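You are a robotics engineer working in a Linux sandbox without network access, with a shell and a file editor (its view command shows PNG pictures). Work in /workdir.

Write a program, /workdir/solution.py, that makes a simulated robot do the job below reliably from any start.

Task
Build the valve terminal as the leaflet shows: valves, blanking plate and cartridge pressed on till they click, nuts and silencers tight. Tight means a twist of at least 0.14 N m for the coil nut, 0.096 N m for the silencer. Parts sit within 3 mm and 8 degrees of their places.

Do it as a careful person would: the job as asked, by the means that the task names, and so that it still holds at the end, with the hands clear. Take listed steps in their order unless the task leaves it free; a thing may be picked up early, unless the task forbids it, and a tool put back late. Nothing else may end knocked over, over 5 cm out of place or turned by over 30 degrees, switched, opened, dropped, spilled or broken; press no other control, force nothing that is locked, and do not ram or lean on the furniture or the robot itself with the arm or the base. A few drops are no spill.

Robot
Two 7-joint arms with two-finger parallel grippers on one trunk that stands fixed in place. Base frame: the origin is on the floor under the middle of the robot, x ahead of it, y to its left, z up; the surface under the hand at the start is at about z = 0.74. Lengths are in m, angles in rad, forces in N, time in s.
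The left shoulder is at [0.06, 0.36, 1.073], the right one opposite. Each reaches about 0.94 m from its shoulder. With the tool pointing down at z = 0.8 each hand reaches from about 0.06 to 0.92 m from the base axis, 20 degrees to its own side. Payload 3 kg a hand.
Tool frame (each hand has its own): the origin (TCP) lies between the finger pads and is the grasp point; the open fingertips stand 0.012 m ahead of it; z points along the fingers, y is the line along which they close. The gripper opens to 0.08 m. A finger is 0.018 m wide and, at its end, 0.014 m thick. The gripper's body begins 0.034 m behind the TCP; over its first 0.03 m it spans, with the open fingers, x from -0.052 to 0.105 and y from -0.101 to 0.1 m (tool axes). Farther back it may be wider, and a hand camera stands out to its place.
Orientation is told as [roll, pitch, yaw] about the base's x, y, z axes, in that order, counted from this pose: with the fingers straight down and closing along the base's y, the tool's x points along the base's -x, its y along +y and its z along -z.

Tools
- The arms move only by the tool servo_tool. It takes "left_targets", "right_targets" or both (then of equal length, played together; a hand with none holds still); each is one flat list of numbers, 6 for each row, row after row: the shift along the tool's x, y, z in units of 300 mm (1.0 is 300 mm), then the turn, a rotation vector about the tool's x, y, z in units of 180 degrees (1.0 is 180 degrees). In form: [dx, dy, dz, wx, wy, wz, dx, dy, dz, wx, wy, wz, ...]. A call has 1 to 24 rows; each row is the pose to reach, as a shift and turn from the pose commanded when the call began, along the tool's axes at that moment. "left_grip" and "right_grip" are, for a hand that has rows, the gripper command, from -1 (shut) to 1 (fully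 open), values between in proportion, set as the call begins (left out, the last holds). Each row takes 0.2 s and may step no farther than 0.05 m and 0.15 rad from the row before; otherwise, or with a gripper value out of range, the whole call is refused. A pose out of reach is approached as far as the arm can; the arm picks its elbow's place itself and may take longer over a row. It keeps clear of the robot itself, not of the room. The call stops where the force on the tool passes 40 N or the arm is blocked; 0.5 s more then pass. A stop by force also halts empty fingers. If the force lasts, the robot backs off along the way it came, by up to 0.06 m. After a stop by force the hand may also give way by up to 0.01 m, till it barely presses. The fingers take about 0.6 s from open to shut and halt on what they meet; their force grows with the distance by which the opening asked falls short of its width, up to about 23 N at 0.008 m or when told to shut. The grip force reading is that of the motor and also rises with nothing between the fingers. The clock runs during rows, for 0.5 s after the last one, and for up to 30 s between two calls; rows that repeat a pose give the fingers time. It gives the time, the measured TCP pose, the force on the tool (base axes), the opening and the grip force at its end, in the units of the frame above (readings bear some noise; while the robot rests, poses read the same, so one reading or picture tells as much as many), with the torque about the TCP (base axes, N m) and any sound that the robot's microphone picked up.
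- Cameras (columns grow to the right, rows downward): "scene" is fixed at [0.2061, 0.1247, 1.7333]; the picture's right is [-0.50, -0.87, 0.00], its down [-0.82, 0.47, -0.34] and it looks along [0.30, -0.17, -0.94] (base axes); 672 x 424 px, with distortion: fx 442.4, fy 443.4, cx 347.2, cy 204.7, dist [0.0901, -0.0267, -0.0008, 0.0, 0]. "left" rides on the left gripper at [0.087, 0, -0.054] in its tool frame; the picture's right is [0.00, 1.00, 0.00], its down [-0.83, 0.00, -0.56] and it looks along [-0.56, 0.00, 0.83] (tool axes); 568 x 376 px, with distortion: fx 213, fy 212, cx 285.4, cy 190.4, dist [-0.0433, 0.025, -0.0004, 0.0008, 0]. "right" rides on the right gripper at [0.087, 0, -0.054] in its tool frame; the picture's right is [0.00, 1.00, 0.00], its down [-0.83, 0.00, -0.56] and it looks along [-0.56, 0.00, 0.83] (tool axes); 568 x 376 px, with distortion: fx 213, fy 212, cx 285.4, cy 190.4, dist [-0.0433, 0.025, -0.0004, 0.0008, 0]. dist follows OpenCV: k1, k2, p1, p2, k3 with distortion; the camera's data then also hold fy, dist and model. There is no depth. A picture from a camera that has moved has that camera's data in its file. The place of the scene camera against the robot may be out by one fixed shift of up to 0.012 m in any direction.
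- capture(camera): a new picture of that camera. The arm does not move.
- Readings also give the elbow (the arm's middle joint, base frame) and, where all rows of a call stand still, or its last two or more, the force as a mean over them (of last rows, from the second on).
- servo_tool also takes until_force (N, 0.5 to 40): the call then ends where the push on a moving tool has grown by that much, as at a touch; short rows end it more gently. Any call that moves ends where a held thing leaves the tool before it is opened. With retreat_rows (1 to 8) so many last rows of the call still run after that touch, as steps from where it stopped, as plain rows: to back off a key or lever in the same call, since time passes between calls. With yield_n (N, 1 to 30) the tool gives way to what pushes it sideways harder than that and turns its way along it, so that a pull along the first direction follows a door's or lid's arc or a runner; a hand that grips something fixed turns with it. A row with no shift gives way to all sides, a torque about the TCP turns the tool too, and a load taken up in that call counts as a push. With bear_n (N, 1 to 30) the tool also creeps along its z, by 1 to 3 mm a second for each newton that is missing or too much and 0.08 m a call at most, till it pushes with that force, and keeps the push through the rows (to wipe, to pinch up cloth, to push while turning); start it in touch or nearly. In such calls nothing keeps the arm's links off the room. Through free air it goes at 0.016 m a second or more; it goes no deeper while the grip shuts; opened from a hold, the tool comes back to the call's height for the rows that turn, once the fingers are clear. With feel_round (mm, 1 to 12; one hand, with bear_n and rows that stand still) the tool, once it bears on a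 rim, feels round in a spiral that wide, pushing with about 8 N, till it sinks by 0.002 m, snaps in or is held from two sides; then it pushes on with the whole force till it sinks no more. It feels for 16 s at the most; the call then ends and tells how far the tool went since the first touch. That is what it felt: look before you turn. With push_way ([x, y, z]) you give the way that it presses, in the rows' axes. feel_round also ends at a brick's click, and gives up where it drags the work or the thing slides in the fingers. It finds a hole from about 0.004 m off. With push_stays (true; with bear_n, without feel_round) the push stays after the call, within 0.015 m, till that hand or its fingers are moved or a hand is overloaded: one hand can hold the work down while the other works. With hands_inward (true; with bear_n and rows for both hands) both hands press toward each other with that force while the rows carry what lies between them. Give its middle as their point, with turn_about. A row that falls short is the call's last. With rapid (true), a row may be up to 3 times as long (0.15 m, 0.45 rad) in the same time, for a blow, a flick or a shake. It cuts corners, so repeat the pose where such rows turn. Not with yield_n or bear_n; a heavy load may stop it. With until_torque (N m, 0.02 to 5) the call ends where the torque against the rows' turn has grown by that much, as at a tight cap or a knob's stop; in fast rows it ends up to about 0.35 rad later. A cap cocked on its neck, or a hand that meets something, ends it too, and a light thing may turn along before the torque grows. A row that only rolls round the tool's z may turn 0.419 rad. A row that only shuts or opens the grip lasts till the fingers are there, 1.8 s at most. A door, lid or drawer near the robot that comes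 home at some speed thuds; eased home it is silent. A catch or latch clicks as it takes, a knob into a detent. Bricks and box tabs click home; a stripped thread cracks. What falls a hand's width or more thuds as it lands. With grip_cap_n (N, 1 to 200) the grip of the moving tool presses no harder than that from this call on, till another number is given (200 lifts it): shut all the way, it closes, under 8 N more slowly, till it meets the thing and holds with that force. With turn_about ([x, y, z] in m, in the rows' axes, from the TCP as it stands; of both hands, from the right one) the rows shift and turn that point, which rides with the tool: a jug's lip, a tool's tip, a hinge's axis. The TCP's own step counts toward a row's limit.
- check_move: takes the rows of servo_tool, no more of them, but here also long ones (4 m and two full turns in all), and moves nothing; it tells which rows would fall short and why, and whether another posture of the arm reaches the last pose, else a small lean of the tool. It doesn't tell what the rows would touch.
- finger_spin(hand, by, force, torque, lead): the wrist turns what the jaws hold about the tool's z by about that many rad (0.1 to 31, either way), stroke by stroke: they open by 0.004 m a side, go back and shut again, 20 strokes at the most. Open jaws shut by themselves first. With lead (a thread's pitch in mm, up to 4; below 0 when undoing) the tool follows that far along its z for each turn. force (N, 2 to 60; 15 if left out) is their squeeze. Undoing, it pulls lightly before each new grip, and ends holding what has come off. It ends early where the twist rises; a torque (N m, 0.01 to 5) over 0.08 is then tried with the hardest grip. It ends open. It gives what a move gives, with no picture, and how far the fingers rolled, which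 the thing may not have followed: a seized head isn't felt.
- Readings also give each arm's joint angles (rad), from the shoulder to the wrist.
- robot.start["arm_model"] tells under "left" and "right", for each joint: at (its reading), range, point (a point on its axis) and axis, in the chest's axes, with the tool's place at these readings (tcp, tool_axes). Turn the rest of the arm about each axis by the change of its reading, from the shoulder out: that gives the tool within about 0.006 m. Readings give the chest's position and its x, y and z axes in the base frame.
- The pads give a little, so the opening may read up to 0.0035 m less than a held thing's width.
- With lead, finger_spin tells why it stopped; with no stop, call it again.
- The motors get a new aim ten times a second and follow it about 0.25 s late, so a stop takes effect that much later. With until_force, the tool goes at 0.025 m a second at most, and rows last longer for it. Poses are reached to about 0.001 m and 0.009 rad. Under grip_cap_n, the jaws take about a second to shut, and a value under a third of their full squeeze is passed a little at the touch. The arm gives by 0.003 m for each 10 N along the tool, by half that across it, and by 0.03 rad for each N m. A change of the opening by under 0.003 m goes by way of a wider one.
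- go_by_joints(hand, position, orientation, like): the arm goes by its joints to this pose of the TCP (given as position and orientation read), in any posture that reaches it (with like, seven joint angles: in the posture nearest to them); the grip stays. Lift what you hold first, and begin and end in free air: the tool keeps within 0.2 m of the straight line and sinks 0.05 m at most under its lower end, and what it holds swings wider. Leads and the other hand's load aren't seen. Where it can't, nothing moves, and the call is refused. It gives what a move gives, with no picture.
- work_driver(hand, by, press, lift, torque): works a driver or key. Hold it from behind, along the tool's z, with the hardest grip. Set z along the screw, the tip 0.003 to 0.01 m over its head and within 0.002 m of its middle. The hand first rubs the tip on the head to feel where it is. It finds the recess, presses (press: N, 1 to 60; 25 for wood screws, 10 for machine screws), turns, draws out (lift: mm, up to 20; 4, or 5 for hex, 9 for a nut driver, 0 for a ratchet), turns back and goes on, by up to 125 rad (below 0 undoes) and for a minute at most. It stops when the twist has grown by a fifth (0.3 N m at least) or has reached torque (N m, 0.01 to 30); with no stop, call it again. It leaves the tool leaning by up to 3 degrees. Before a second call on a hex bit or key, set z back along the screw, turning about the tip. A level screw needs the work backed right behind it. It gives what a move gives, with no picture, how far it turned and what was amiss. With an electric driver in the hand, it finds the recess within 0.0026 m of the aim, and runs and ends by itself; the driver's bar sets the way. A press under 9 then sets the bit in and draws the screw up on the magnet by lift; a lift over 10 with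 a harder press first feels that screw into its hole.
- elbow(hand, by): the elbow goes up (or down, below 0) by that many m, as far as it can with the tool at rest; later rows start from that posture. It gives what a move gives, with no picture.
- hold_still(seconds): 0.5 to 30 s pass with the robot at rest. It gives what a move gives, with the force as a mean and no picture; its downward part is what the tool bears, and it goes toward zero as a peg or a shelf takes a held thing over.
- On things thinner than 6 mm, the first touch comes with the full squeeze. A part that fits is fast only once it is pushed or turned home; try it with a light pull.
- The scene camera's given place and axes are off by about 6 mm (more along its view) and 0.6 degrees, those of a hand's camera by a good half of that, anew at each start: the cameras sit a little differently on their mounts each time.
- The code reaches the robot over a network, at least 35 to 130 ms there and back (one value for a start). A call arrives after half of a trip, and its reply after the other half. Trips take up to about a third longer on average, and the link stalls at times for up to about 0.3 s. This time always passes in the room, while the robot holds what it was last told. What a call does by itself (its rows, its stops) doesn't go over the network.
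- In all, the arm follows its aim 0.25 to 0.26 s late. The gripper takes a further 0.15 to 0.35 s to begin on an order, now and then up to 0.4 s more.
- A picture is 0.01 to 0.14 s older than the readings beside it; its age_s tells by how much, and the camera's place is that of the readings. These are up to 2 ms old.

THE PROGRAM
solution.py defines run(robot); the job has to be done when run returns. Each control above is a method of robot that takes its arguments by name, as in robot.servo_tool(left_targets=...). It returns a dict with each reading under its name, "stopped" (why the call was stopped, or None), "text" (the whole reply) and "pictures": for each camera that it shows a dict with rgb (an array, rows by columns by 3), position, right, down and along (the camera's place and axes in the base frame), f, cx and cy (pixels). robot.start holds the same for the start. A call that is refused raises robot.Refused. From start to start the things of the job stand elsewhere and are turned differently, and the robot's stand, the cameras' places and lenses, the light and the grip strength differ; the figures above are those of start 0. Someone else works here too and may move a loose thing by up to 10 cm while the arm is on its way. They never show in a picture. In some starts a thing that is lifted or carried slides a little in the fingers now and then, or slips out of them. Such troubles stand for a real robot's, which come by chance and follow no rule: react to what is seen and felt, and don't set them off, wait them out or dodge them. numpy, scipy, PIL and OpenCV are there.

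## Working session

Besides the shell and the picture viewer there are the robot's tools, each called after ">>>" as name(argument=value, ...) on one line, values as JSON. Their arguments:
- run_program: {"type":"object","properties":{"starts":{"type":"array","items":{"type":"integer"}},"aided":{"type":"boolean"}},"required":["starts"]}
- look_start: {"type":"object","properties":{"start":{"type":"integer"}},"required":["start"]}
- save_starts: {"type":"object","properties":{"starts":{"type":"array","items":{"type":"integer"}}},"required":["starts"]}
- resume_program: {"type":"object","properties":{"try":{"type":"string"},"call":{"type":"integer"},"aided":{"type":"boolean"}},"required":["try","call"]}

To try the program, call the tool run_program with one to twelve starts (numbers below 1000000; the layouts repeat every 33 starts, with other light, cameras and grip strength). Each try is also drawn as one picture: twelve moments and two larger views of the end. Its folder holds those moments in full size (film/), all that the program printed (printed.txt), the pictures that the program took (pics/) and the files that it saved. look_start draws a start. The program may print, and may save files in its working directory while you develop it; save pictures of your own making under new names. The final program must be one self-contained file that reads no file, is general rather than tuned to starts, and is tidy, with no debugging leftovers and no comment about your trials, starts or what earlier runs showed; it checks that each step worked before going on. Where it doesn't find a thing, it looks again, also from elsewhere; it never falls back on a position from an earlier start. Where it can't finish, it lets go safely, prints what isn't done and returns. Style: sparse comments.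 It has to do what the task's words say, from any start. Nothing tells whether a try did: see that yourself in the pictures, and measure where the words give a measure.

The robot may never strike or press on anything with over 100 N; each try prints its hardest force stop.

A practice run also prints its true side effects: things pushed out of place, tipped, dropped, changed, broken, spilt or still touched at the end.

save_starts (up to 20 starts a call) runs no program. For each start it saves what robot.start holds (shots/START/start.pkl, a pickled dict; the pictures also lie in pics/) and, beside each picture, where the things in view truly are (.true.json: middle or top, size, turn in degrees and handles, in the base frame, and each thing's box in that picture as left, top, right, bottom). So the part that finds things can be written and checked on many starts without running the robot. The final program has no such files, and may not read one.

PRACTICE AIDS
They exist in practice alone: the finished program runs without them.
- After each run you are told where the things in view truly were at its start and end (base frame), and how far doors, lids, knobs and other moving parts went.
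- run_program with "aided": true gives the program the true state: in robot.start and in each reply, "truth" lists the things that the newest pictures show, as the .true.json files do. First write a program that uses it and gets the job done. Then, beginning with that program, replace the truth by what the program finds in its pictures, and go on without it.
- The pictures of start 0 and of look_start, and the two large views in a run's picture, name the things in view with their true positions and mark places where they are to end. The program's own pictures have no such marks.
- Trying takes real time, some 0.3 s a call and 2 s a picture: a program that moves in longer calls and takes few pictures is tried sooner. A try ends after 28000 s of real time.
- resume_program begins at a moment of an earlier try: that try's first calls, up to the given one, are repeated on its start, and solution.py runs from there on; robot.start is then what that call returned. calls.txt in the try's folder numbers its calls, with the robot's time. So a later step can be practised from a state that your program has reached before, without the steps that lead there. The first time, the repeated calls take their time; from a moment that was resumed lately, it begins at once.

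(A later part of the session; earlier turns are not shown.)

```bash
cd /workdir; cat src/a_geom.py src/b_kit.py src/c_arm.py
```

```text
import copy
import functools
import re

import cv2
import numpy as np
from scipy.ndimage import gaussian_filter, grey_opening
from scipy.spatial import ConvexHull
from scipy.spatial.transform import Rotation

MM = 0.001
DEG = np.pi / 180
X, Y, Z = np.eye(3)
DOWN = np.diag([-1.0, 1.0, -1.0])
SIDE = {"left": 1, "right": -1}
norm = np.linalg.norm


# ---------------------------------------------------------------- geometry

def rot(v):
    return Rotation.from_rotvec(np.reshape(v, (-1, 3))).as_matrix().reshape(np.shape(v) + (3,))


def rotvec(R):
    return Rotation.from_matrix(R.reshape(-1, 3, 3)).as_rotvec().reshape(R.shape[:-1])


def unit(v):
    return v / np.maximum(norm(v, axis=-1, keepdims=True), 1e-12)


def wrap(a):
    return (a + np.pi) % (2 * np.pi) - np.pi


def swing(a, b):
    """Rotation vector of the shortest turn from direction a to direction b."""
    axis = np.cross(a, b)
    return unit(axis) * np.arctan2(norm(axis, axis=-1), np.sum(a * b, axis=-1))[..., None]


def frame(p=(0, 0, 0), R=np.eye(3)):
    p, R = np.asarray(p, float), np.asarray(R, float)
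    T = np.zeros(np.broadcast_shapes(p.shape[:-1], R.shape[:-2]) + (4, 4))
    T[..., :3, :3], T[..., :3, 3], T[..., 3, 3] = R, p, 1
    return T


def inv(T):
    return np.linalg.inv(T)


def apply(T, P):
    if T.ndim == 2:
        return P @ T[:3, :3].T + T[:3, 3]
    return P @ np.swapaxes(T[..., :3, :3], -1, -2) + T[..., None, :3, 3]


def nudge(T, d, about=(0, 0, 0)):
    """T shifted by d[:3] and turned by d[3:] round its own point `about`, both in the outer axes."""
    c = apply(T, np.reshape(about, (1, 3)))[..., 0, :]
    return frame(c + d[..., :3], rot(d[..., 3:])) @ frame(-c) @ T


def shifted(T, d):
    return frame(d) @ T


def tilt_of(T):
    return np.arccos(np.clip(T[..., 2, 2], -1, 1))


class Solid:
    """A convex piece with one paint."""

    def __init__(self, corners, paint=None):
        hull = ConvexHull(corners)
        self.paint, self.corners = paint, corners[hull.vertices]
        self.triangles, self.facing = corners[hull.simplices], hull.equations[:, :3]
        _, first = np.unique(np.round(hull.equations, 5) + 0.0, axis=0, return_index=True)
        self.planes = hull.equations[first]
        self.edges = [(*corners[np.delete(hull.simplices[i], k)], self.facing[i], self.facing[j])
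                      for i, near in enumerate(hull.neighbors) for k, j in enumerate(near)
                      if i < j and self.facing[i] @ self.facing[j] < 0.9999]

    def gap(self, P):
        return (P @ self.planes[:, :3].T + self.planes[:, 3]).max(-1)

    def entry(self, eye, D):
        """Where the rays eye + t D enter the solid: t (inf for a miss) and the face's number."""
        slope = D @ self.planes[:, :3].T
        slope[np.abs(slope) < 1e-12] = 1e-12
        t = -(self.planes[:, :3] @ eye + self.planes[:, 3]) / slope
        front = np.where(slope < 0, t, -np.inf)
        near, far = front.max(-1), np.where(slope > 0, t, np.inf).min(-1)
        return np.where((near < far) & (near > 0), near, np.inf), front.argmax(-1)


def box(xs, ys, zs, paint=None):
    return Solid(np.array([(x, y, z) for x in xs for y in ys for z in zs]) * MM, paint)


def turned(profile, paint=None, at=(0, 0), sides=20):
    """A solid of revolution from (height, radius) pairs."""
    a = (np.arange(sides) + 0.5) * 2 * np.pi / sides
    ring = np.c_[np.cos(a), np.sin(a)] / np.cos(np.pi / sides) ** 0.67
    return Solid(np.vstack([np.c_[at + r * ring, np.full(sides, z)] for z, r in profile]) * MM, paint)


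def lookup(image, uv):
    """The nearest pixels of an image; the border continues outward."""
    u = np.clip(uv[..., 0] + 0.5, 0, image.shape[1] - 1).astype(np.intp)
    v = np.clip(uv[..., 1] + 0.5, 0, image.shape[0] - 1).astype(np.intp)
    return image[v, u]


def along(a, b, step):
    n = max(1, round(norm(b - a) / step))
    return a + (b - a) * ((np.arange(n) + 0.5) / n)[:, None]


class Shape:
    """A union of solids, with points on its edges and on its skin."""

    def __init__(self, solids, step=2 * MM):
        self.solids = solids
        self.corners = np.vstack([s.corners for s in solids])
        self.middle = (self.corners.min(0) + self.corners.max(0)) / 2
        self.radius = norm(self.corners - self.middle, axis=1).max()
        rows = np.array([(p, unit(b - a), n, m) for s in solids for a, b, n, m in s.edges for p in along(a, b, step)])
        self.edge = rows[self.gap(rows[:, 0]) > -0.05 * MM]

    def gap(self, P):
        return np.min([s.gap(P) for s in self.solids], axis=0)

    def skin(self, step):
        """Patches of the outside, about step wide: their middles, normals, areas and solids."""
        rows, rng = [], np.random.default_rng(0)
        for k, solid in enumerate(self.solids):
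            a, b, c = solid.triangles.transpose(1, 0, 2)
            areas = np.cumsum(norm(np.cross(b - a, c - a), axis=1) / 2)
            i = np.searchsorted(areas, (np.arange(3000) + 0.5) / 3000 * areas[-1])
            P = np.einsum("nk,nkd->nd", rng.dirichlet(np.ones(3), len(i)), solid.triangles[i])
            bare = np.c_[P, solid.facing[i] * step][self.gap(P + solid.facing[i] * 0.02 * MM) > 0]
            share = areas[-1] / len(i)
            count = max(4, round(len(bare) * share / step ** 2))
            _, patch, middles = cv2.kmeans(np.float32(bare), count, None, (cv2.TERM_CRITERIA_MAX_ITER, 12, 0), 1, cv2.KMEANS_PP_CENTERS)
            rows.append((middles[:, :3], unit(middles[:, 3:]), np.bincount(patch.ravel()) * share, np.full(count, k)))
        return [np.concatenate(column) for column in zip(*rows)]

    def hides(self, eye, P):
        D = P - eye
        reach = 1 - 0.6 * MM / norm(D, axis=-1)
        return np.any([s.entry(eye, D)[0] < reach for s in self.solids], axis=0)

    def outline(self, eye):
        """Points and tangents of the contours and sharp creases seen from eye."""
        P, T, n, m = self.edge.transpose(1, 0, 2)
        look = unit(eye - P)
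        a, b = np.sum(n * look, 1), np.sum(m * look, 1)
        keep = (a * b < 0) | ((np.minimum(a, b) > 0.15) & (np.sum(n * m, 1) < 0.5))
        P, T = P[keep], T[keep]
        seen = ~self.hides(eye, P)
        return P[seen], T[seen]


# ---------------------------------------------------------------- the kit, in mm from the manifold's middle

CAMERA = frame([0.087, 0, -0.054], np.transpose([Y, unit(np.array([-0.83, 0, -0.56])), unit(np.array([-0.56, 0, 0.83]))]))
TABLE_Z = 0.74
BOARD_X, BOARD_Y, BOARD_THICKNESS = (-200, 130), (-280, 280), 8
TOP = 38
STATIONS = (75, 25, -25, -75)
PORTS = ((-33, 62), (-33, 0), (-33, -62))
SOCKETS = ((60, 165), (60, -165), (-20, -165))
PRINTED_BOXES = [(x, y, 24.7) for x in (-25, -125) for y in (165, 230)] + [(-30, -230, 32.7), (-130, -165, 32.7), (-130, -230, 32.7)]
PRINTED_RINGS = ((-140, 90), (-140, 35), (-140, -20))

MANIFOLD = Shape([box((-50, 50), (-104, 104), (0, TOP)), box((-58, 58), (-122, 122), (0, 14))], 5 * MM)
FIXTURES = ([turned([(0, 10.5), (8, 10.5)], at=at) for at in SOCKETS]
            + [box((x * a, x * 65), (y * b, y * 129), (0, 9)) for x in (-1, 1) for y in (-1, 1) for a, b in ((45, 122), (58, 109))]
            + [turned([(TOP, radius), (TOP + 7, radius)], at=(x, y)) for y in STATIONS for x, radius in ((11, 4), (33, 5.5))])


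def off_board(P):
    """How far points lie beyond each of the board's four sides."""
    low, high = np.transpose([BOARD_X, BOARD_Y]) * MM
    return np.concatenate([low - P[..., :2], P[..., :2] - high], -1)


def loop(corners, step):
    corners = np.array(corners, float) * MM
    return [(p, unit(b - a)) for a, b in zip(corners, np.roll(corners, -1, 0)) for p in along(a, b, step * MM)]


def rectangle(xs, ys, z, step):
    return loop([(xs[0], ys[0], z), (xs[1], ys[0], z), (xs[1], ys[1], z), (xs[0], ys[1], z)], step)


def circle(x, y, z, radius):
    return [(np.array([x + radius * np.cos(a), y + radius * np.sin(a), z]) * MM, np.array([-np.sin(a), np.cos(a), 0]))
            for a in np.arange(14) * 2 * np.pi / 14]


PRINT = np.array(sum([rectangle((x - half, x + half), (y - 15.7, y + 15.7), 0, 6) for x, y, half in PRINTED_BOXES]
                     + [circle(x, y, 0, 13.7) for x, y in PRINTED_RINGS], []))
RIMS = np.array(sum([circle(x, y, TOP, 5.4) for x, y in PORTS], rectangle((-50, 50), (-104, 104), TOP, 4)))


def board_outline(eye):
    P, tangents = np.concatenate([PRINT, RIMS]).transpose(1, 0, 2)
    seen = ~MANIFOLD.hides(eye, P)
    return P[seen], tangents[seen], (np.arange(len(P)) < len(PRINT))[seen]


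# Colours against the board's: log brightness facing up and facing sideways, red-green, green-blue; then their spreads.
PAINTS = {
    "red": (0.09, -0.69, 0.87, 0.05, 0.22, 0.40, 0.20, 0.05),
    "yellow": (0.40, -0.39, 0.26, 0.64, 0.20, 0.36, 0.06, 0.14),
    "green": (0.00, -0.73, -0.50, 0.44, 0.20, 0.32, 0.14, 0.10),
    "blue": (0.38, -0.45, -0.27, -0.43, 0.18, 0.38, 0.09, 0.10),
    "brass": (-0.06, -0.78, 0.26, 0.47, 0.30, 0.45, 0.08, 0.17),
    "bronze": (0.36, -0.10, 0.30, 0.39, 0.18, 0.22, 0.05, 0.07),
    "white": (0.90, 0.35, 0.03, 0.03, 0.20, 0.38, 0.06, 0.06),
    "steel": (0.70, -0.30, 0.03, 0.03, 0.28, 0.50, 0.04, 0.05),
    "mirror": (0.40, 0.00, 0.03, 0.04, 0.40, 0.40, 0.20, 0.20),
    "grey": (0.52, -0.28, 0.02, 0.01, 0.22, 0.35, 0.04, 0.04),
    "black": (-0.20, -1.13, 0.02, 0.02, 0.24, 0.47, 0.045, 0.055),
    "hole": (-1.80, -1.80, 0.00, 0.00, 0.90, 0.90, 0.06, 0.08),
    "bore": (-0.35, -0.35, 0.01, 0.01, 0.45, 0.45, 0.04, 0.04),
    "amber": (0.60, 0.20, 0.16, 0.25, 0.30, 0.40, 0.06, 0.09),
    "label": (0.60, 0.10, 0.02, 0.01, 0.45, 0.45, 0.04, 0.04),
}
EMPHASIS = {"hole": 2.5, "bore": 2.5, "amber": 8}


class Kind:
    """A sort of part. Its origin is the middle of its foot; its first solid is the one that catches the eye."""

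    def __init__(self, name, clarity, solids, round_=False):
        self.name, self.clarity, self.shape, self.round = name, clarity, Shape(solids), round_
        body = solids[0].corners
        self.core, self.girth = body.mean(0), max(np.ptp(body, axis=0).min() / 2, 8 * MM)
        self.paints = np.array([PAINTS[solid.paint] for solid in solids], np.float32)
        self.emphasis = np.array([EMPHASIS.get(solid.paint, 1) for solid in solids])
        area = np.sum(self.shape.skin(0.02)[2])
        self.coarse, self.fine = self.shape.skin(np.sqrt(area / 70)), self.shape.skin(np.sqrt(area / 400))
        self.points = np.vstack([self.shape.edge[:, 0], self.fine[0]])
        self.marks = np.vstack([self.shape.corners[::2 if round_ else 1], self.coarse[0]])

    def outline(self, eye):
        P, tangents = self.shape.outline(eye)
        return P, tangents, np.zeros(len(P), bool)

    def apart(self, A, B):
        """How far two poses of this kind of part are from each other."""
        ends = self.core + 0.02 * np.array([Z, -Z] if self.round else [Z, -Z, X])
        return norm(apply(A, ends) - apply(B, ends), axis=-1).max(-1)


def valve(paint):
    return Kind(f"{paint} valve", 2.0, [
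        box((-21.7, 21.7), (-12.7, 12.7), (0, 23.6), paint), box((-21.8, -10.6), (-11, 11), (23, 30.6), "white"),
        turned([(23, 4.5), (55, 4.5)], "mirror", (6, 0), 12), turned([(55, 4), (65, 4)], "white", (6, 0), 12)])


VALVES = [valve(paint) for paint in ("red", "yellow", "green")]
PLATE = Kind("blanking plate", 2.2, [box((-21.7, 21.7), (-12.7, 12.7), (0, 15.6), "blue"), box((-21, -11), (-11, 11), (15, 16.8), "white")])
COIL = Kind("coil", 1.5, [box((-15.5, 15.5), (-12.6, 12.6), (0, 31.6), "black"), box((15, 29.7), (-10.2, 10.2), (2, 23.8), "grey"),
                     turned([(-0.1, 5), (31.8, 5)], "hole", sides=12), box((-15.7, -15), (-9.5, 9.5), (17, 26), "label"),
                     turned([(23, 1.6), (24.6, 1.6)], "amber", (23, 0), 6)])
NUT = Kind("coil nut", 1.7, [turned([(0, 10.6), (12, 10.6)], "steel"), turned([(-0.1, 4.3), (12.1, 4.3)], "bore", sides=12)], True)
CARTRIDGE = Kind("cartridge", 2.2, [turned([(27.2, 7.4), (30.6, 7.4)], "blue"), turned([(8, 7.8), (27.2, 7.8)], "black"),
                                    turned([(0, 5), (8, 5)], "black", sides=12), turned([(30, 2.8), (30.7, 2.8)], "hole", sides=12)], True)
SILENCER = Kind("silencer", 2.7, [turned([(7.6, 9.3), (21, 9.3)], "brass"), turned([(21, 8), (36.5, 6.5)], "bronze"),
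                             turned([(0, 5), (7.6, 5)], "brass", sides=12)], True)
STOCK = {**dict.fromkeys(VALVES, 1), PLATE: 1, SILENCER: 2, COIL: 3, CARTRIDGE: 1, NUT: 3}


class Part:
    def __init__(self, kind, pose):
        self.kind, self.pose = kind, pose
        self.doubts, self.failures, self.vetted = 0, [], False
        if kind.round:
            axis = pose[:3, 2] * (-1 if kind is NUT and pose[2, 2] < 0 else 1)
            R = rot(np.arctan2(axis[1], axis[0]) * Z) @ rot(np.arccos(np.clip(axis[2], -1, 1)) * Y)
            self.pose = frame(self.centre - R @ kind.core, R)

    @property
    def centre(self):
        return apply(self.pose, self.kind.core)

    @property
    def bodies(self):
        return [apply(self.pose, solid.corners) for solid in self.kind.shape.solids]


class Relief:
    """A map of how high things stand on and round the board, in 1 mm cells."""

    CORNER = np.array([-0.45, -0.55])

    def __init__(self, parts=()):
        self.map = np.full((1100, 850), -BOARD_THICKNESS * MM, np.float32)
        for solid in [box(BOARD_X, BOARD_Y, (-1, 0))] + MANIFOLD.solids[::-1] + FIXTURES:
            hull = cv2.convexHull(np.round(self.cell(solid.corners) * 8).astype(np.int32))
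            cv2.fillConvexPoly(self.map, hull, solid.corners[:, 2].max(), shift=3)
        for part in parts:
            self.heap(apply(part.pose, part.kind.points))

    def cell(self, P):
        return (P[..., :2] - self.CORNER) / MM

    def heap(self, P):
        low = np.clip(self.cell(P).min(0).astype(int) - 4, 0, None)
        window = self.map[low[1]:low[1] + 100, low[0]:low[0] + 100]
        u, v = np.clip(np.round(self.cell(P) - low).astype(int), 0, np.array(window.shape[::-1]) - 1).T
        patch = np.full_like(window, -1)
        np.maximum.at(patch, (v, u), P[:, 2])
        np.maximum(window, cv2.morphologyEx(patch, cv2.MORPH_CLOSE, np.ones((7, 7))), out=window)

    def height(self, P):
        return lookup(self.map, self.cell(P))

    def drop(self, kind, poses):
        """The poses raised or lowered till the part touches."""
        P = apply(poses, kind.marks)
        return frame((self.height(P) - P[..., 2]).max(-1)[..., None] * Z) @ poses

    def slope(self, kind, poses):
        """The turn that lays each pose along the ground beneath it."""
        P = apply(poses, kind.marks)
        h, xy = self.height(P), P[..., :2] - P[..., :2].mean(-2, keepdims=True)
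        h = np.minimum(h - h.min(-1, keepdims=True), 14 * MM)
        rise = (np.linalg.pinv(xy) @ h[..., None])[..., 0]
        return np.cross(np.c_[rise, np.zeros(len(P))], Z)


# ---------------------------------------------------------------- arms

HOUSING = [box((-24, 24), (-101, 101), (-70, -34)), box((-32, 32), (-103, 103), (-106, -48)),
           box((-52, -24), (-18, 18), (-82, -44)), box((24, 106), (-24, 24), (-76, -34))]
WRIST = turned([(-100, 52), (-250, 52)], sides=10)
JAW = [Solid(np.array([(x * half, y, z) for half, thickness, z in ends for x in (-1, 1) for y in (0, thickness)]) * MM)
       for ends in (((9, 14, 12), (9, 15, -6)), ((9, 15, -6), (10.5, 26, -34)))]


def jaws(points, *openings):
    """Points of a shut finger, as they lie on both fingers at these openings."""
    return [(points + opening / 2 * Y) * [1, side, 1] for opening in openings for side in (-1, 1)]


def attitude(yaw, pitch=0.0):
    """Tool axes, fingers down; a positive pitch swings the fingers away from the hand camera."""
    yaw, pitch = np.broadcast_arrays(np.asarray(yaw, float), np.asarray(pitch, float))
    return rot(yaw[..., None] * Z) @ rot(-pitch[..., None] * Y) @ DOWN


class Rig:
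    """The link to the robot. Poses are kept in the frame of the kit board."""

    def __init__(self, robot):
        self.robot, self.readings, self.sounds = robot, dict(robot.start), []
        self.board = np.eye(4)
        self.arms = {name: Arm(self, name) for name in SIDE}

    def call(self, control, **arguments):
        reply = getattr(self.robot, control)(**arguments)
        self.readings.update({f"{name}_mean force": reply[f"{name}_wrist_force"] for name in SIDE if f"{name}_wrist_force" in reply})
        self.readings.update(reply)
        for line in reply["text"].splitlines():
            if line.startswith("heard"):
                self.sounds += re.findall(r"snap|click|pop|crack|thud", line)
        return reply


class Arm:
    def __init__(self, rig, name):
        self.rig, self.name, self.side = rig, name, SIDE[name]
        start = rig.robot.start
        model = start["arm_model"][name]
        chest = frame(start["chest position"], Rotation.from_matrix(np.transpose(start["chest axes"])).as_matrix())
        self.at, self.range = np.array(model["at"]), np.array(model["range"])
        self.points = apply(chest, np.array(model["point"]))
        self.axes = unit(np.array(model["axis"]) @ chest[:3, :3].T)
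        self.tool = chest @ frame(model["tcp"], Rotation.from_matrix(np.transpose(model["tool_axes"])).as_matrix())
        self.shoulder, self.sense = self.points[0], np.sign(self.axes[0, 2])
        self.bias = np.eye(4)

    def read(self, what):
        return np.array(self.rig.readings[f"{self.name}_{what}"], float)

    @property
    def pose(self):
        R = Rotation.from_euler("xyz", self.read("orientation")).as_matrix() @ DOWN
        return self.bias @ inv(self.rig.board) @ frame(self.read("position"), R)

    @property
    def width(self):
        return float(self.read("width"))

    def chain(self, q):
        """Joint points, joint axes and the tool's pose, in the base frame."""
        T = np.tile(np.eye(4), (len(q), 1, 1))
        points, axes = np.zeros((2, len(q), 7, 3))
        for i, (p, a) in enumerate(zip(self.points, self.axes)):
            points[:, i], axes[:, i] = T[:, :3, :3] @ p + T[:, :3, 3], T[:, :3, :3] @ a
            R = rot((q[:, i] - self.at[i])[:, None] * a)
            T = T @ frame(p - R @ p, R)
        return points, axes, T @ self.tool

    def polar(self, T):
        """Radius and bearing from the shoulder, height, lean and wrist roll of poses in the base frame."""
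        d = T[..., :3, 3] - self.shoulder
        bearing = np.arctan2(d[..., 1], d[..., 0])
        lean = swing(-Z, T[..., :3, 2])
        level = rot(-lean) @ T[..., :3, :3] @ DOWN
        middle = self.sense * self.range[6].mean()
        roll = middle + wrap(bearing - np.arctan2(level[..., 1, 0], level[..., 0, 0]) - middle)
        return np.stack([norm(d[..., :2], axis=-1), bearing, d[..., 2], lean[..., 0], lean[..., 1], roll], -1)

    def from_polar(self, c):
        radius, bearing, height, roll = c[:, 0], c[:, 1], c[:, 2], c[:, 5]
        p = self.shoulder + np.c_[radius * np.cos(bearing), radius * np.sin(bearing), height]
        return frame(p, rot(np.c_[c[:, 3:5], 0 * roll]) @ attitude(bearing - roll))

    def solve(self, poses):
        """Elbow-up postures for tool poses, and which of them are reached well inside the joint ranges."""
        goal = self.rig.board @ poses
        c = self.polar(goal)
        q = np.tile([0.0, 0.3, 0.0, 1.9, 0.0, 0.95, 0.0], (len(goal), 1))
        q[:, 0], q[:, 6] = self.sense * c[:, 1], self.sense * c[:, 5]
        low, high = self.range[:, 0] + 0.15, self.range[:, 1] - 0.15
        low[3] = 0.75
        for _ in range(14):
            points, axes, T = self.chain(q)
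            turn = rotvec(goal[:, :3, :3] @ np.swapaxes(T[:, :3, :3], 1, 2))
            miss = np.c_[goal[:, :3, 3] - T[:, :3, 3], 0.2 * turn]
            J = np.concatenate([np.cross(axes, T[:, None, :3, 3] - points), 0.2 * axes], 2)
            J[:, 2] = 0
            step = (J @ np.linalg.solve(np.swapaxes(J, 1, 2) @ J + 1e-4 * np.eye(6), miss[..., None]))[..., 0]
            q = np.clip(q + step / np.maximum(1, np.abs(step).max(1, keepdims=True) / 0.5), low, high)
        return q, norm(miss, axis=1) < 0.5 * MM

    def path(self, start, goal, step=0.04, turn=0.13):
        """Poses from start to goal that swing round the shoulder and keep the wrist off its stops."""
        a, b = self.polar(self.rig.board @ np.array([start, goal]))
        d = b - a
        length = norm([d[0], d[1] * max(a[0], b[0]), d[2]])
        n = max(1, int(np.ceil(max(length / step, (norm(d[3:5]) + abs(d[1] - d[5])) / turn))))
        return inv(self.rig.board) @ self.from_polar(a + d * (np.arange(1, n + 1) / n)[:, None])

    def play(self, poses, opening=None, **options):
        """Runs through the poses, counted from the measured one; returns the last reply."""
        poses, origin = list(poses), self.pose
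        if opening is not None:
            options[f"{self.name}_grip"] = float(np.clip(opening / 0.04 - 1, -1, 1))
        while True:
            steps, poses = inv(origin) @ np.array(poses[:24]), poses[24:]
            rows = np.c_[steps[:, :3, 3] / 0.3, rotvec(steps[:, :3, :3]) / np.pi]
            reply = self.rig.call("servo_tool", **{f"{self.name}_targets": rows.ravel().tolist()}, **options)
            if reply["stopped"] or not poses:
                return reply
            origin = origin @ steps[-1]

    def shift(self, d, rows=2, **options):
        return self.play([shifted(self.pose, d)] * rows, **options)

    def grip(self, opening):
        return self.play([self.pose], opening)

    def miss(self, goal):
        d = inv(self.pose) @ goal
        return norm(d[:3, 3]) + 0.1 * norm(rotvec(d[:3, :3]))

    @property
    def force(self):
        return self.read("mean force") @ self.rig.board[:3, :3]

    @property
    def berth(self):
        """Where the hand waits while the other one works."""
        y, z = self.rig.board[1:3, 3] + (self.side * 0.48, 0.4)
        return inv(self.rig.board) @ frame([0.47, y, z], attitude(0))

    def gaze(self, target, distance, yaw, slant):
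        """The tool pose from which the hand camera sees target, slant off the vertical."""
        R = attitude(yaw, slant - 20 * DEG)
        sight = R @ np.array([-np.sin(20 * DEG), 0, np.cos(20 * DEG)])
        return frame(target - distance * sight - R @ CAMERA[:3, 3], R)
```

```bash
cd /workdir; cat src/d_camera.py src/e_board.py src/f_find.py
```

```text
# ---------------------------------------------------------------- pictures

class View:
    """An undistorted picture with the camera's pose in the board frame."""

    def __init__(self, picture, name):
        self.name, self.measured, self.information = name, None, None
        self.K = np.array([[picture["f"], 0, picture["cx"]], [0, picture["fy"], picture["cy"]], [0, 0, 1.0]])
        self.size = picture["rgb"].shape[1::-1]
        maps = cv2.initUndistortRectifyMap(self.K, np.array(picture["dist"], float), None, self.K, self.size, 5)
        self.rgb = cv2.remap(picture["rgb"], *maps, cv2.INTER_LANCZOS4, borderMode=cv2.BORDER_REPLICATE)
        axes = Rotation.from_matrix(np.transpose([picture[k] for k in ("right", "down", "along")]))
        self.given = self.pose = frame(picture["position"], axes.as_matrix())
        self.clear = np.zeros(self.rgb.shape[:2], np.uint8)
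        self.clear[4:-4, 4:-4] = 1

    def without(self, bodies, margin=1.5 * MM):
        """The same view with convex bodies, given by their corners, blanked out."""
        view = copy.copy(self)
        view.clear = self.clear.copy()
        for corners in bodies:
            view.cover(view.clear, corners, 0, margin)
        return view

    @property
    def eye(self):
        return self.pose[:3, 3]

    @property
    def matrix(self):
        return self.K @ inv(self.pose)[:3]

    def project(self, P):
        M = self.matrix
        q = P @ M[:, :3].T + M[:, 3]
        return np.clip(q[..., :2] / np.maximum(q[..., 2:], 1e-3), -3000, 3000)

    def rays(self, uv):
        return np.concatenate([uv, np.ones_like(uv[..., :1])], -1) @ (self.pose[:3, :3] @ inv(self.K)).T

    def cover(self, image, corners, value, margin=0.0):
        """Paints the outline of a convex body, widened by margin, into image."""
        hull = cv2.convexHull(np.round(self.project(corners) * 8).astype(np.int32))
        cv2.fillConvexPoly(image, hull, value, shift=3)
        if margin:
            width = 2 * margin * self.K[0, 0] / norm(corners.mean(0) - self.eye)
            cv2.polylines(image, [hull], True, value, max(1, round(width)), shift=3)

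    def sees(self, P):
        return lookup(self.clear, self.project(P)) > 0

    def edges(self, P, tangents, ridge, reach):
        """For model points, the nearby image edge (or bright line): its normal, offset and weight."""
        uv = self.project(P)
        t = unit(self.project(P + tangents * 0.2 * MM) - uv)
        n = t[:, ::-1] * [1, -1]
        s = np.arange(-np.ceil(reach) - 2, np.ceil(reach) + 2.1, 0.5)
        grid = (uv[:, None] + s[:, None] * n[:, None]).astype(np.float32)
        cut = np.mean([cv2.remap(self.rgb, grid + np.float32(k * t[:, None]), None, cv2.INTER_CUBIC) for k in (-1, 0, 1)], 0)
        cut = 20 * np.sqrt(cut + 4)
        line = (2 * cut[:, 3:-3] - cut[:, :-6] - cut[:, 6:] - np.abs(cut[:, :-6] - cut[:, 6:]) / 2).mean(-1) / 2
        step = norm(cut[:, 5:-1] + cut[:, 4:-2] - cut[:, 2:-4] - cut[:, 1:-5], axis=-1) / 3.5
        g, s = np.where(np.reshape(ridge, (-1, 1)), line, step), s[4:-4]
        a, b, c = g[:, :-2], g[:, 1:-1], g[:, 2:]
        merit = np.where((b >= a) & (b > c) & (b > 0), np.sqrt(np.abs(b)) * np.exp(-0.5 * (s / reach) ** 2), 0)
        i, k = np.arange(len(P)), merit.argmax(1)
        a, b, c = a[i, k], b[i, k], c[i, k]
        offset = s[k] + 0.25 * (a - c) / np.minimum(a - 2 * b + c, -1e-6)
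        return n, np.sum(n * uv, 1) + offset, (merit[i, k] > 0) * b ** 2 / (b ** 2 + 25)


def align(views, outline, start, prior, reaches, about=(0, 0, 0)):
    """Fits a pose to image edges. prior is the information on a nudge of start.

    Returns the pose, the information the edges gave, and the share of the outline that was found."""
    d, centre = np.zeros(6), apply(start, np.asarray(about, float))
    T, information, found = start, np.zeros((6, 6)), 0.0
    for reach in reaches:
        rows = []
        for view in views:
            P, tangents, ridge = outline(apply(inv(T), view.eye))
            P, tangents = apply(T, P), tangents @ T[:3, :3].T
            seen = view.sees(P)
            if seen.any():
                P, M = P[seen], view.matrix
                n, offset, weight = view.edges(P, tangents[seen], ridge[seen], reach)
                now = np.sum(n * view.project(P), 1)
                slope = (n @ M[:2, :3] - now[:, None] * M[2, :3]) / (P @ M[2, :3] + M[2, 3])[:, None]
                rows.append(np.c_[slope, np.cross(P - centre - d[:3], slope), now - offset, weight])
        if not rows:
            break
        rows, step = np.vstack(rows), np.zeros(6)
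        J, miss, weight = rows[:, :6], rows[:, 6], rows[:, 7]
        for k in range(6):
            w = weight / (1 + ((miss + J @ step) / (reach / min(k + 1, 3))) ** 2) ** 1.5
            information = J.T @ (J * w[:, None])
            step = -np.linalg.solve(information + prior, J.T @ (w * miss) + prior @ d)
        d, found = d + step, w.mean()
        T = nudge(start, d, about)
    return T, information, found


def spread(shift, turn):
    """The information of independent errors in shift and turn."""
    return np.diag(np.r_[np.broadcast_to(shift, 3), np.broadcast_to(turn, 3)] ** -2.0)


def difference(A, B, about=(0, 0, 0)):
    """The nudge that takes B to A."""
    about = np.reshape(about, (1, 3))
    turn = rotvec(A[..., :3, :3] @ np.swapaxes(B[..., :3, :3], -1, -2))
    return np.concatenate([(apply(A, about) - apply(B, about))[..., 0, :], turn], -1)


# ---------------------------------------------------------------- finding the board

def find_board(views):
    """The rough pose of the board: a bright manifold on a dark board on a bright table."""
    cell = 5 * MM
    xs, ys = np.arange(0.05, 1.25, cell), np.arange(-0.8, 0.8, cell)
    layers = []
    for z in (BOARD_THICKNESS, BOARD_THICKNESS + TOP):
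        P = np.stack(np.broadcast_arrays(xs[:, None], ys, TABLE_Z + z * MM), -1)
        layer = np.zeros(P.shape[:2], np.float32)
        for view in views:
            light = np.log(cv2.blur(view.rgb, (3, 3)).mean(-1) + 8.0)
            seen, light = view.sees(P), lookup(light, view.project(P))
            if seen.any():
                layer += seen * np.tanh(3 * (light - np.percentile(light[seen], [15, 90]).mean()))
        layers.append(layer)
    offsets = np.arange(-76, 77) * cell / MM
    best = (-np.inf,)
    for yaw in np.arange(-45, 46, 1.5) * DEG:
        x = np.cos(yaw) * offsets[:, None] + np.sin(yaw) * offsets
        y = np.cos(yaw) * offsets - np.sin(yaw) * offsets[:, None]
        outside = np.maximum.reduce([BOARD_X[0] - x, x - BOARD_X[1], BOARD_Y[0] - y, y - BOARD_Y[1]])
        inside = np.maximum(np.abs(x) - 50, np.abs(y) - 104)
        low = 1.0 * ((outside > 0) & (outside < 25)) - 1.0 * ((outside < 0) & (outside > -25)) - 0.2 * ((outside < -25) & (inside > 25))
        high = 1.5 * (inside < 0) - 1.5 * ((inside > 0) & (inside < 25))
        score = sum(cv2.filter2D(layer, -1, np.float32(k), borderType=cv2.BORDER_CONSTANT) for layer, k in zip(layers, (low, high)))
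        i, j = np.unravel_index(score.argmax(), score.shape)
        best = max(best, (score[i, j], xs[i], ys[j], yaw))
    return frame([best[1], best[2], TABLE_Z + BOARD_THICKNESS * MM], rot(best[3] * Z))


class Calibration:
    """Learns the board's pose and how the hand cameras sit, from the board's lines in every picture."""

    JITTER = spread(0.4 * MM, 0.0012)

    def __init__(self, board):
        self.guess, self.state, self.sightings = board, np.zeros(18), []
        self.prior = np.diag(np.r_[[0.02, 0.02, 0.003, 0.002, 0.002, 0.05], ([0.004] * 3 + [0.008] * 3) * 2] ** -2.0)
        self.doubt = inv(self.prior)

    def board(self, state=None):
        return nudge(self.guess, (self.state if state is None else state)[:6])

    def expected(self, name, given, state):
        mount = state[6:12] if name == "left" else state[12:]
        return inv(self.board(state)) @ given @ frame(mount[:3], rot(mount[3:]))

    def slopes(self, name, given):
        poses = np.array([self.expected(name, given, self.state + 1e-5 * e) for e in np.eye(18)])
        return difference(poses, self.expected(name, given, self.state)).T / 1e-5

    def add(self, view):
        """Places the view; False if the board's lines were not found in it."""
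        view.pose = self.expected(view.name, view.given, self.state)
        J = self.slopes(view.name, view.given)
        doubt = J @ self.doubt @ J.T + inv(self.JITTER)
        wide = np.trace(doubt[:3, :3]) > (2.5 * MM) ** 2
        starts = [frame([x, y, 0]) for x in (0, -0.008, 0.008) for y in (0, -0.008, 0.008)] if wide else [np.eye(4)]
        fits = [align([view], board_outline, start, inv(doubt) / 9, (6, 4, 3, 2, 1.5)[0 if wide else 2:], view.eye) for start in starts]
        T, information, found = max(fits, key=lambda fit: fit[2])
        if found < 0.3:
            return False
        view.measured, view.information = inv(T) @ view.pose, information
        weight = information @ inv(np.eye(6) + inv(self.JITTER) @ information)
        self.sightings.append([view.name, view.given, view.measured, weight, J])
        for _ in range(2):
            H, g = self.prior.copy(), self.prior @ self.state
            for name, given, measured, weight, J in self.sightings:
                miss = difference(self.expected(name, given, self.state), measured)
                weight = weight / (1 + miss @ weight @ miss / 25)
                H, g = H + J.T @ weight @ J, g + J.T @ weight @ miss
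            self.doubt = inv(H)
            self.state = self.state - self.doubt @ g
        return True

    def place(self, view):
        """Sets the view's pose from the arm's readings and the lines seen in it."""
        view.pose = self.expected(view.name, view.given, self.state)
        if view.measured is not None:
            pull = view.information @ difference(view.measured, view.pose)
            view.pose = nudge(view.pose, np.linalg.solve(view.information + self.JITTER, pull))


# ---------------------------------------------------------------- finding the parts

def evidence(tone, paint, up):
    """Log odds that pixels show a paint rather than their background; up is how far the surface faces up."""
    up = np.clip(up, 0, 1)
    mean, width = (paint[..., k + 1] + (paint[..., k] - paint[..., k + 1]) * up for k in (0, 4))
    z = ((tone[..., 0] - mean) / width) ** 2
    z += ((tone[..., 1] - paint[..., 2]) / paint[..., 6]) ** 2 + ((tone[..., 2] - paint[..., 3]) / paint[..., 7]) ** 2
    density = 1 / (14 * width * paint[..., 6] * paint[..., 7] * np.square(np.square(1 + z / 6)))
    return np.log(0.1 + np.minimum(density / tone[..., 3], 20))


class Sight:
    """A view's pixels as brightness, two hues, how common that colour is there, and depth of what is known."""

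    def __init__(self, view, known=()):
        self.view = view
        rays = view.rays(np.stack(np.meshgrid(*map(np.arange, view.size)), -1))
        ground = view.eye[:2] - rays[..., :2] * view.eye[2] / np.minimum(rays[..., 2:], -1e-6)
        outside = off_board(ground)
        region = np.uint8(np.select([outside.max(-1) < 0, outside.max(-1) < 30 * MM], [0, 1], 3 + outside.argmax(-1)))
        view.cover(region, MANIFOLD.corners, 2)
        depth = np.full(region.shape, 9.0)
        depth[region == 2] = np.min([s.entry(view.eye, rays[region == 2])[0] for s in MANIFOLD.solids], 0).clip(0, 9)
        self.free = view.clear.copy()
        for solid in FIXTURES:
            view.cover(self.free, solid.corners, 0, MM)
        for part in known:
            self.explain(part)
        board = view.rgb[(region == 0) & (self.free > 0)]
        colour = (view.rgb + np.float32(2)) / np.float32(np.median(board, 0) + 2 if len(board) > 500 else 80)
        light = colour.mean(-1)
        tone = np.dstack([np.log(light), *(-np.diff(colour) / (light[..., None] + 0.15)).transpose(2, 0, 1)])
        sizes, counts = (0.15, 0.04, 0.04), (36, 64, 64)
        bins = np.ravel_multi_index(((tone + (3.5, 1.2, 1.2)) / sizes).astype(int).transpose(2, 0, 1), counts, "clip")
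        usual = np.ones_like(light)
        for k in np.unique(region):
            sample = (region == k) & (self.free > 0)
            if k < 3 and sample.any():
                sample[sample] = norm(tone[sample, 1:] - np.median(tone[sample, 1:], 0), axis=1) < 0.08
            histogram = np.bincount(bins[sample], minlength=np.prod(counts))
            histogram = gaussian_filter(histogram.reshape(counts) / (histogram.sum() + 1.0), 0.8) / np.prod(sizes)
            usual[region == k] = histogram.ravel()[bins[region == k]] + 0.05
        self.tone = np.dstack([tone, usual, depth]).astype(np.float32)

    def explain(self, part):
        for corners in part.bodies:
            self.view.cover(self.free, corners, 0, 1.5 * MM)

    def likeness(self, kind, poses, fine=False):
        """For each pose, the evidence summed over the area that shows, and that area."""
        P, normals, areas, solids = kind.fine if fine else kind.coarse
        eyes = apply(inv(poses), self.view.eye[None])
        facing = np.sum(unit(np.float32(eyes - P)) * normals, -1)
        if fine:
            facing *= [~kind.shape.hides(eye[0], P + normals * 0.5 * MM) for eye in eyes]
        i, k = np.nonzero(facing > 0.1)
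        q = apply(np.float32(self.view.matrix @ poses), P)[i, k]
        uv = q[:, :2] / np.maximum(q[:, 2:], 1e-3)
        tone = lookup(self.tone, uv)
        weight = (areas * kind.emphasis[solids])[k] * facing[i, k] * lookup(self.free, uv) * (q[:, 2] < tone[:, 4] + 3 * MM)
        odds = evidence(tone, kind.paints[solids[k]], np.float32(poses[:, 2, :3] @ normals.T)[i, k])
        return np.array([np.bincount(i, w, len(poses)) for w in (weight * odds, weight)])

    def heat(self, kind, P):
        """How much the picture round each point looks like the part's body."""
        tone = self.tone[::2, ::2]
        odds = np.maximum(evidence(tone, kind.paints[0], 0), evidence(tone, kind.paints[0], 1)).clip(-0.7)
        blur = 0.3 * kind.girth * self.view.K[0, 0] / self.view.eye[2]
        odds = cv2.GaussianBlur(odds * self.free[::2, ::2], (0, 0), blur)
        uv = self.view.project(P)
        return lookup(odds, uv / 2) * self.view.sees(P) * ((P - self.view.eye) @ self.view.pose[:3, 2] < lookup(self.tone[..., 4], uv))


def likeness(sights, kind, poses, fine=False):
    return sum((sight.likeness(kind, poses, fine) for sight in sights), np.zeros((2, len(poses))))


def support(views, kind, pose):
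    """The share of the part's outline that the pictures show at this pose."""
    return align(views, kind.outline, pose, spread(1e-5, 1e-4), (1.5,), kind.core)[2]


def quality(sights, kind, pose):
    """About 1 for a part that is plainly there, 0 or less where none is or little of it shows."""
    sights = nearest(sights, apply(pose, kind.core))
    total, area = likeness(sights, kind, pose[None], True)[:, 0]
    edges = support([s.view for s in sights], kind, pose)
    return total / (area + 0.05 * kind.fine[2].sum()) / kind.clarity * np.clip((edges - 0.1) / 0.3, 0, 1)


def climb(sights, kind, poses, vary, rounds):
    """Improves the most promising of the poses by trial; vary(poses, scale) gives poses near them."""
    scores = likeness(sights, kind, poses)[0]
    for keep, scale in rounds:
        chosen = []
        while len(chosen) < keep and scores.max() > -np.inf:
            chosen.append(poses[scores.argmax()])
            scores[kind.apart(poses, chosen[-1]) < 10 * MM * scale] = -np.inf
        poses = np.concatenate([chosen, vary(np.repeat(chosen, 30, 0), scale)])
        scores = likeness(sights, kind, poses)[0]
    return scores.max(), poses[scores.argmax()]


def settle(views, kind, pose, relief):
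    """Refines a resting part's pose on its edges; one that is nearly upright stands flat."""
    if tilt_of(pose) > 4 * DEG:
        pose = align(views, kind.outline, pose, spread(2 * MM, 0.1), (3, 2, 2, 1.5, 1.5), kind.core)[0]
    if tilt_of(pose) < 7 * DEG:
        pose = nudge(pose, np.r_[0, 0, 0, swing(pose[:3, 2], Z)], kind.core)
        pose[2, 3] = min(np.unique(relief.height(apply(pose, kind.marks))), key=lambda z: abs(z - pose[2, 3]))
        pose = align(views, kind.outline, pose, spread([2 * MM, 2 * MM, 1e-5], [1e-4, 1e-4, 0.1]), (3, 2, 1.5), kind.core)[0]
    return pose


def nearest(sights, spot, count=6):
    return sorted((s for s in sights if s.view.sees(spot)), key=lambda s: norm(s.view.eye - spot))[:count]


def examine(sights, kind, spot, relief, rng, again=2):
    """The resting pose near spot that best explains the pictures, and its quality."""
    every, sights = sights, nearest(sights, spot)

    def seeds(up, lean):
        n = 60 if kind.round and up[2] else 200 if up[2] > 0 else 120
        R = rot(rng.uniform(-np.pi, np.pi, (n, 1)) * Z) @ rot(swing(up + 1e-6, Z))
        poses = frame(spot + rng.normal(0, 0.4 * kind.girth, (n, 3)) - R @ kind.core, R)
        turn = (relief.slope(kind, poses) * rng.uniform(0.5, 1.5, (n, 1)) + rng.normal(0, 0.1, (n, 3))) * lean
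        return relief.drop(kind, nudge(poses, np.c_[0 * turn, turn], kind.core))

    def vary(poses, scale, lean=1):
        d = rng.normal(0, scale, (len(poses), 6)) * [3 * MM, 3 * MM, 0, 0.2 * lean, 0.2 * lean, 0.2]
        d[::2, 3:5] = 0
        return relief.drop(kind, nudge(poses, d, kind.core))

    rounds = (4, 1), (3, 0.8), (2, 0.5)
    sides = [X] if kind.round else [X, -X, Y, -Y]
    rivals = [climb(sights, kind, seeds(Z, 0), lambda poses, scale: vary(poses, scale, 0), rounds),
              climb(sights, kind, seeds(Z, 1), vary, rounds)]
    rivals += [climb(sights, kind, seeds(up, 1), vary, rounds) for up in sides + [-Z] * (kind is not NUT)]
    best, leader = max(rivals, key=lambda rival: rival[0])
    if again and best > 0 and norm((apply(leader, kind.core) - spot)[:2]) > 0.5 * kind.girth:
        return examine(every, kind, apply(leader, kind.core), relief, rng, again - 1)
    poses = [climb(sights, kind, pose[None], vary, ((1, 0.5), (2, 0.4), (1, 0.25)))[1] if k else pose
             for k, (score, pose) in enumerate(rivals) if score >= best - 0.3 * abs(best)]
    poses = np.array([settle([s.view for s in sights], kind, pose, relief) for pose in poses])
    favour = 1 + 0.04 * (tilt_of(poses) < DEG) + 0.05 * (tilt_of(poses) < 45 * DEG)
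    favour *= [0.5 + support([s.view for s in sights], kind, pose) for pose in poses]
    pose = poses[np.argmax(likeness(sights, kind, poses, True)[0] * favour)]
    return quality(sights, kind, pose), pose


def find_parts(sights, wanted, known, rng):
    """Looks for wanted[kind] more parts of each kind."""
    xs, ys = np.arange(BOARD_X[0] - 70, BOARD_X[1] + 50, 3) * MM, np.arange(BOARD_Y[0] - 80, BOARD_Y[1] + 81, 3) * MM
    grid = np.stack(np.broadcast_arrays(xs[:, None], ys, 0), -1)
    relief, found = Relief(known), []

    def accept(part):
        found.append(part)
        relief.heap(apply(part.pose, part.kind.points))
        for sight in sights:
            sight.explain(part)

    for kind, count in wanted.items():
        P = np.array([grid + (relief.height(grid) + z)[..., None] * Z for z in (kind.core[2] + 0.3 * kind.girth, kind.girth)])
        untried, doubtful = 1 / (1 + (off_board(P).max(-1) / 0.05).clip(0) ** 4), []
        while count > 0 and len(doubtful) < count + 4:
            heat = (sum(s.heat(kind, P) for s in sights) / np.sqrt(sum(s.view.sees(P) * 1.0 for s in sights) + 1)).clip(0)
            heat = untried * (heat - np.maximum(grey_opening(heat, (1, 21, 1)), grey_opening(heat, (1, 1, 21))))
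            if heat.max() <= 0:
                break
            spot = P[np.unravel_index(heat.argmax(), heat.shape)]
            q, pose = examine(sights, kind, spot, relief, rng)
            untried[np.minimum(*(norm((P - p)[..., :2], axis=-1) for p in (spot, apply(pose, kind.core)))) < 15 * MM] = 0
            if q > 0.7:
                accept(Part(kind, pose))
                count -= 1
            else:
                doubtful.append((q, pose))
        for _, pose in sorted(doubtful, key=lambda d: -d[0]):
            if count > 0 and quality(sights, kind, pose) > 0.4:
                accept(Part(kind, pose))
                count -= 1
    return found
```

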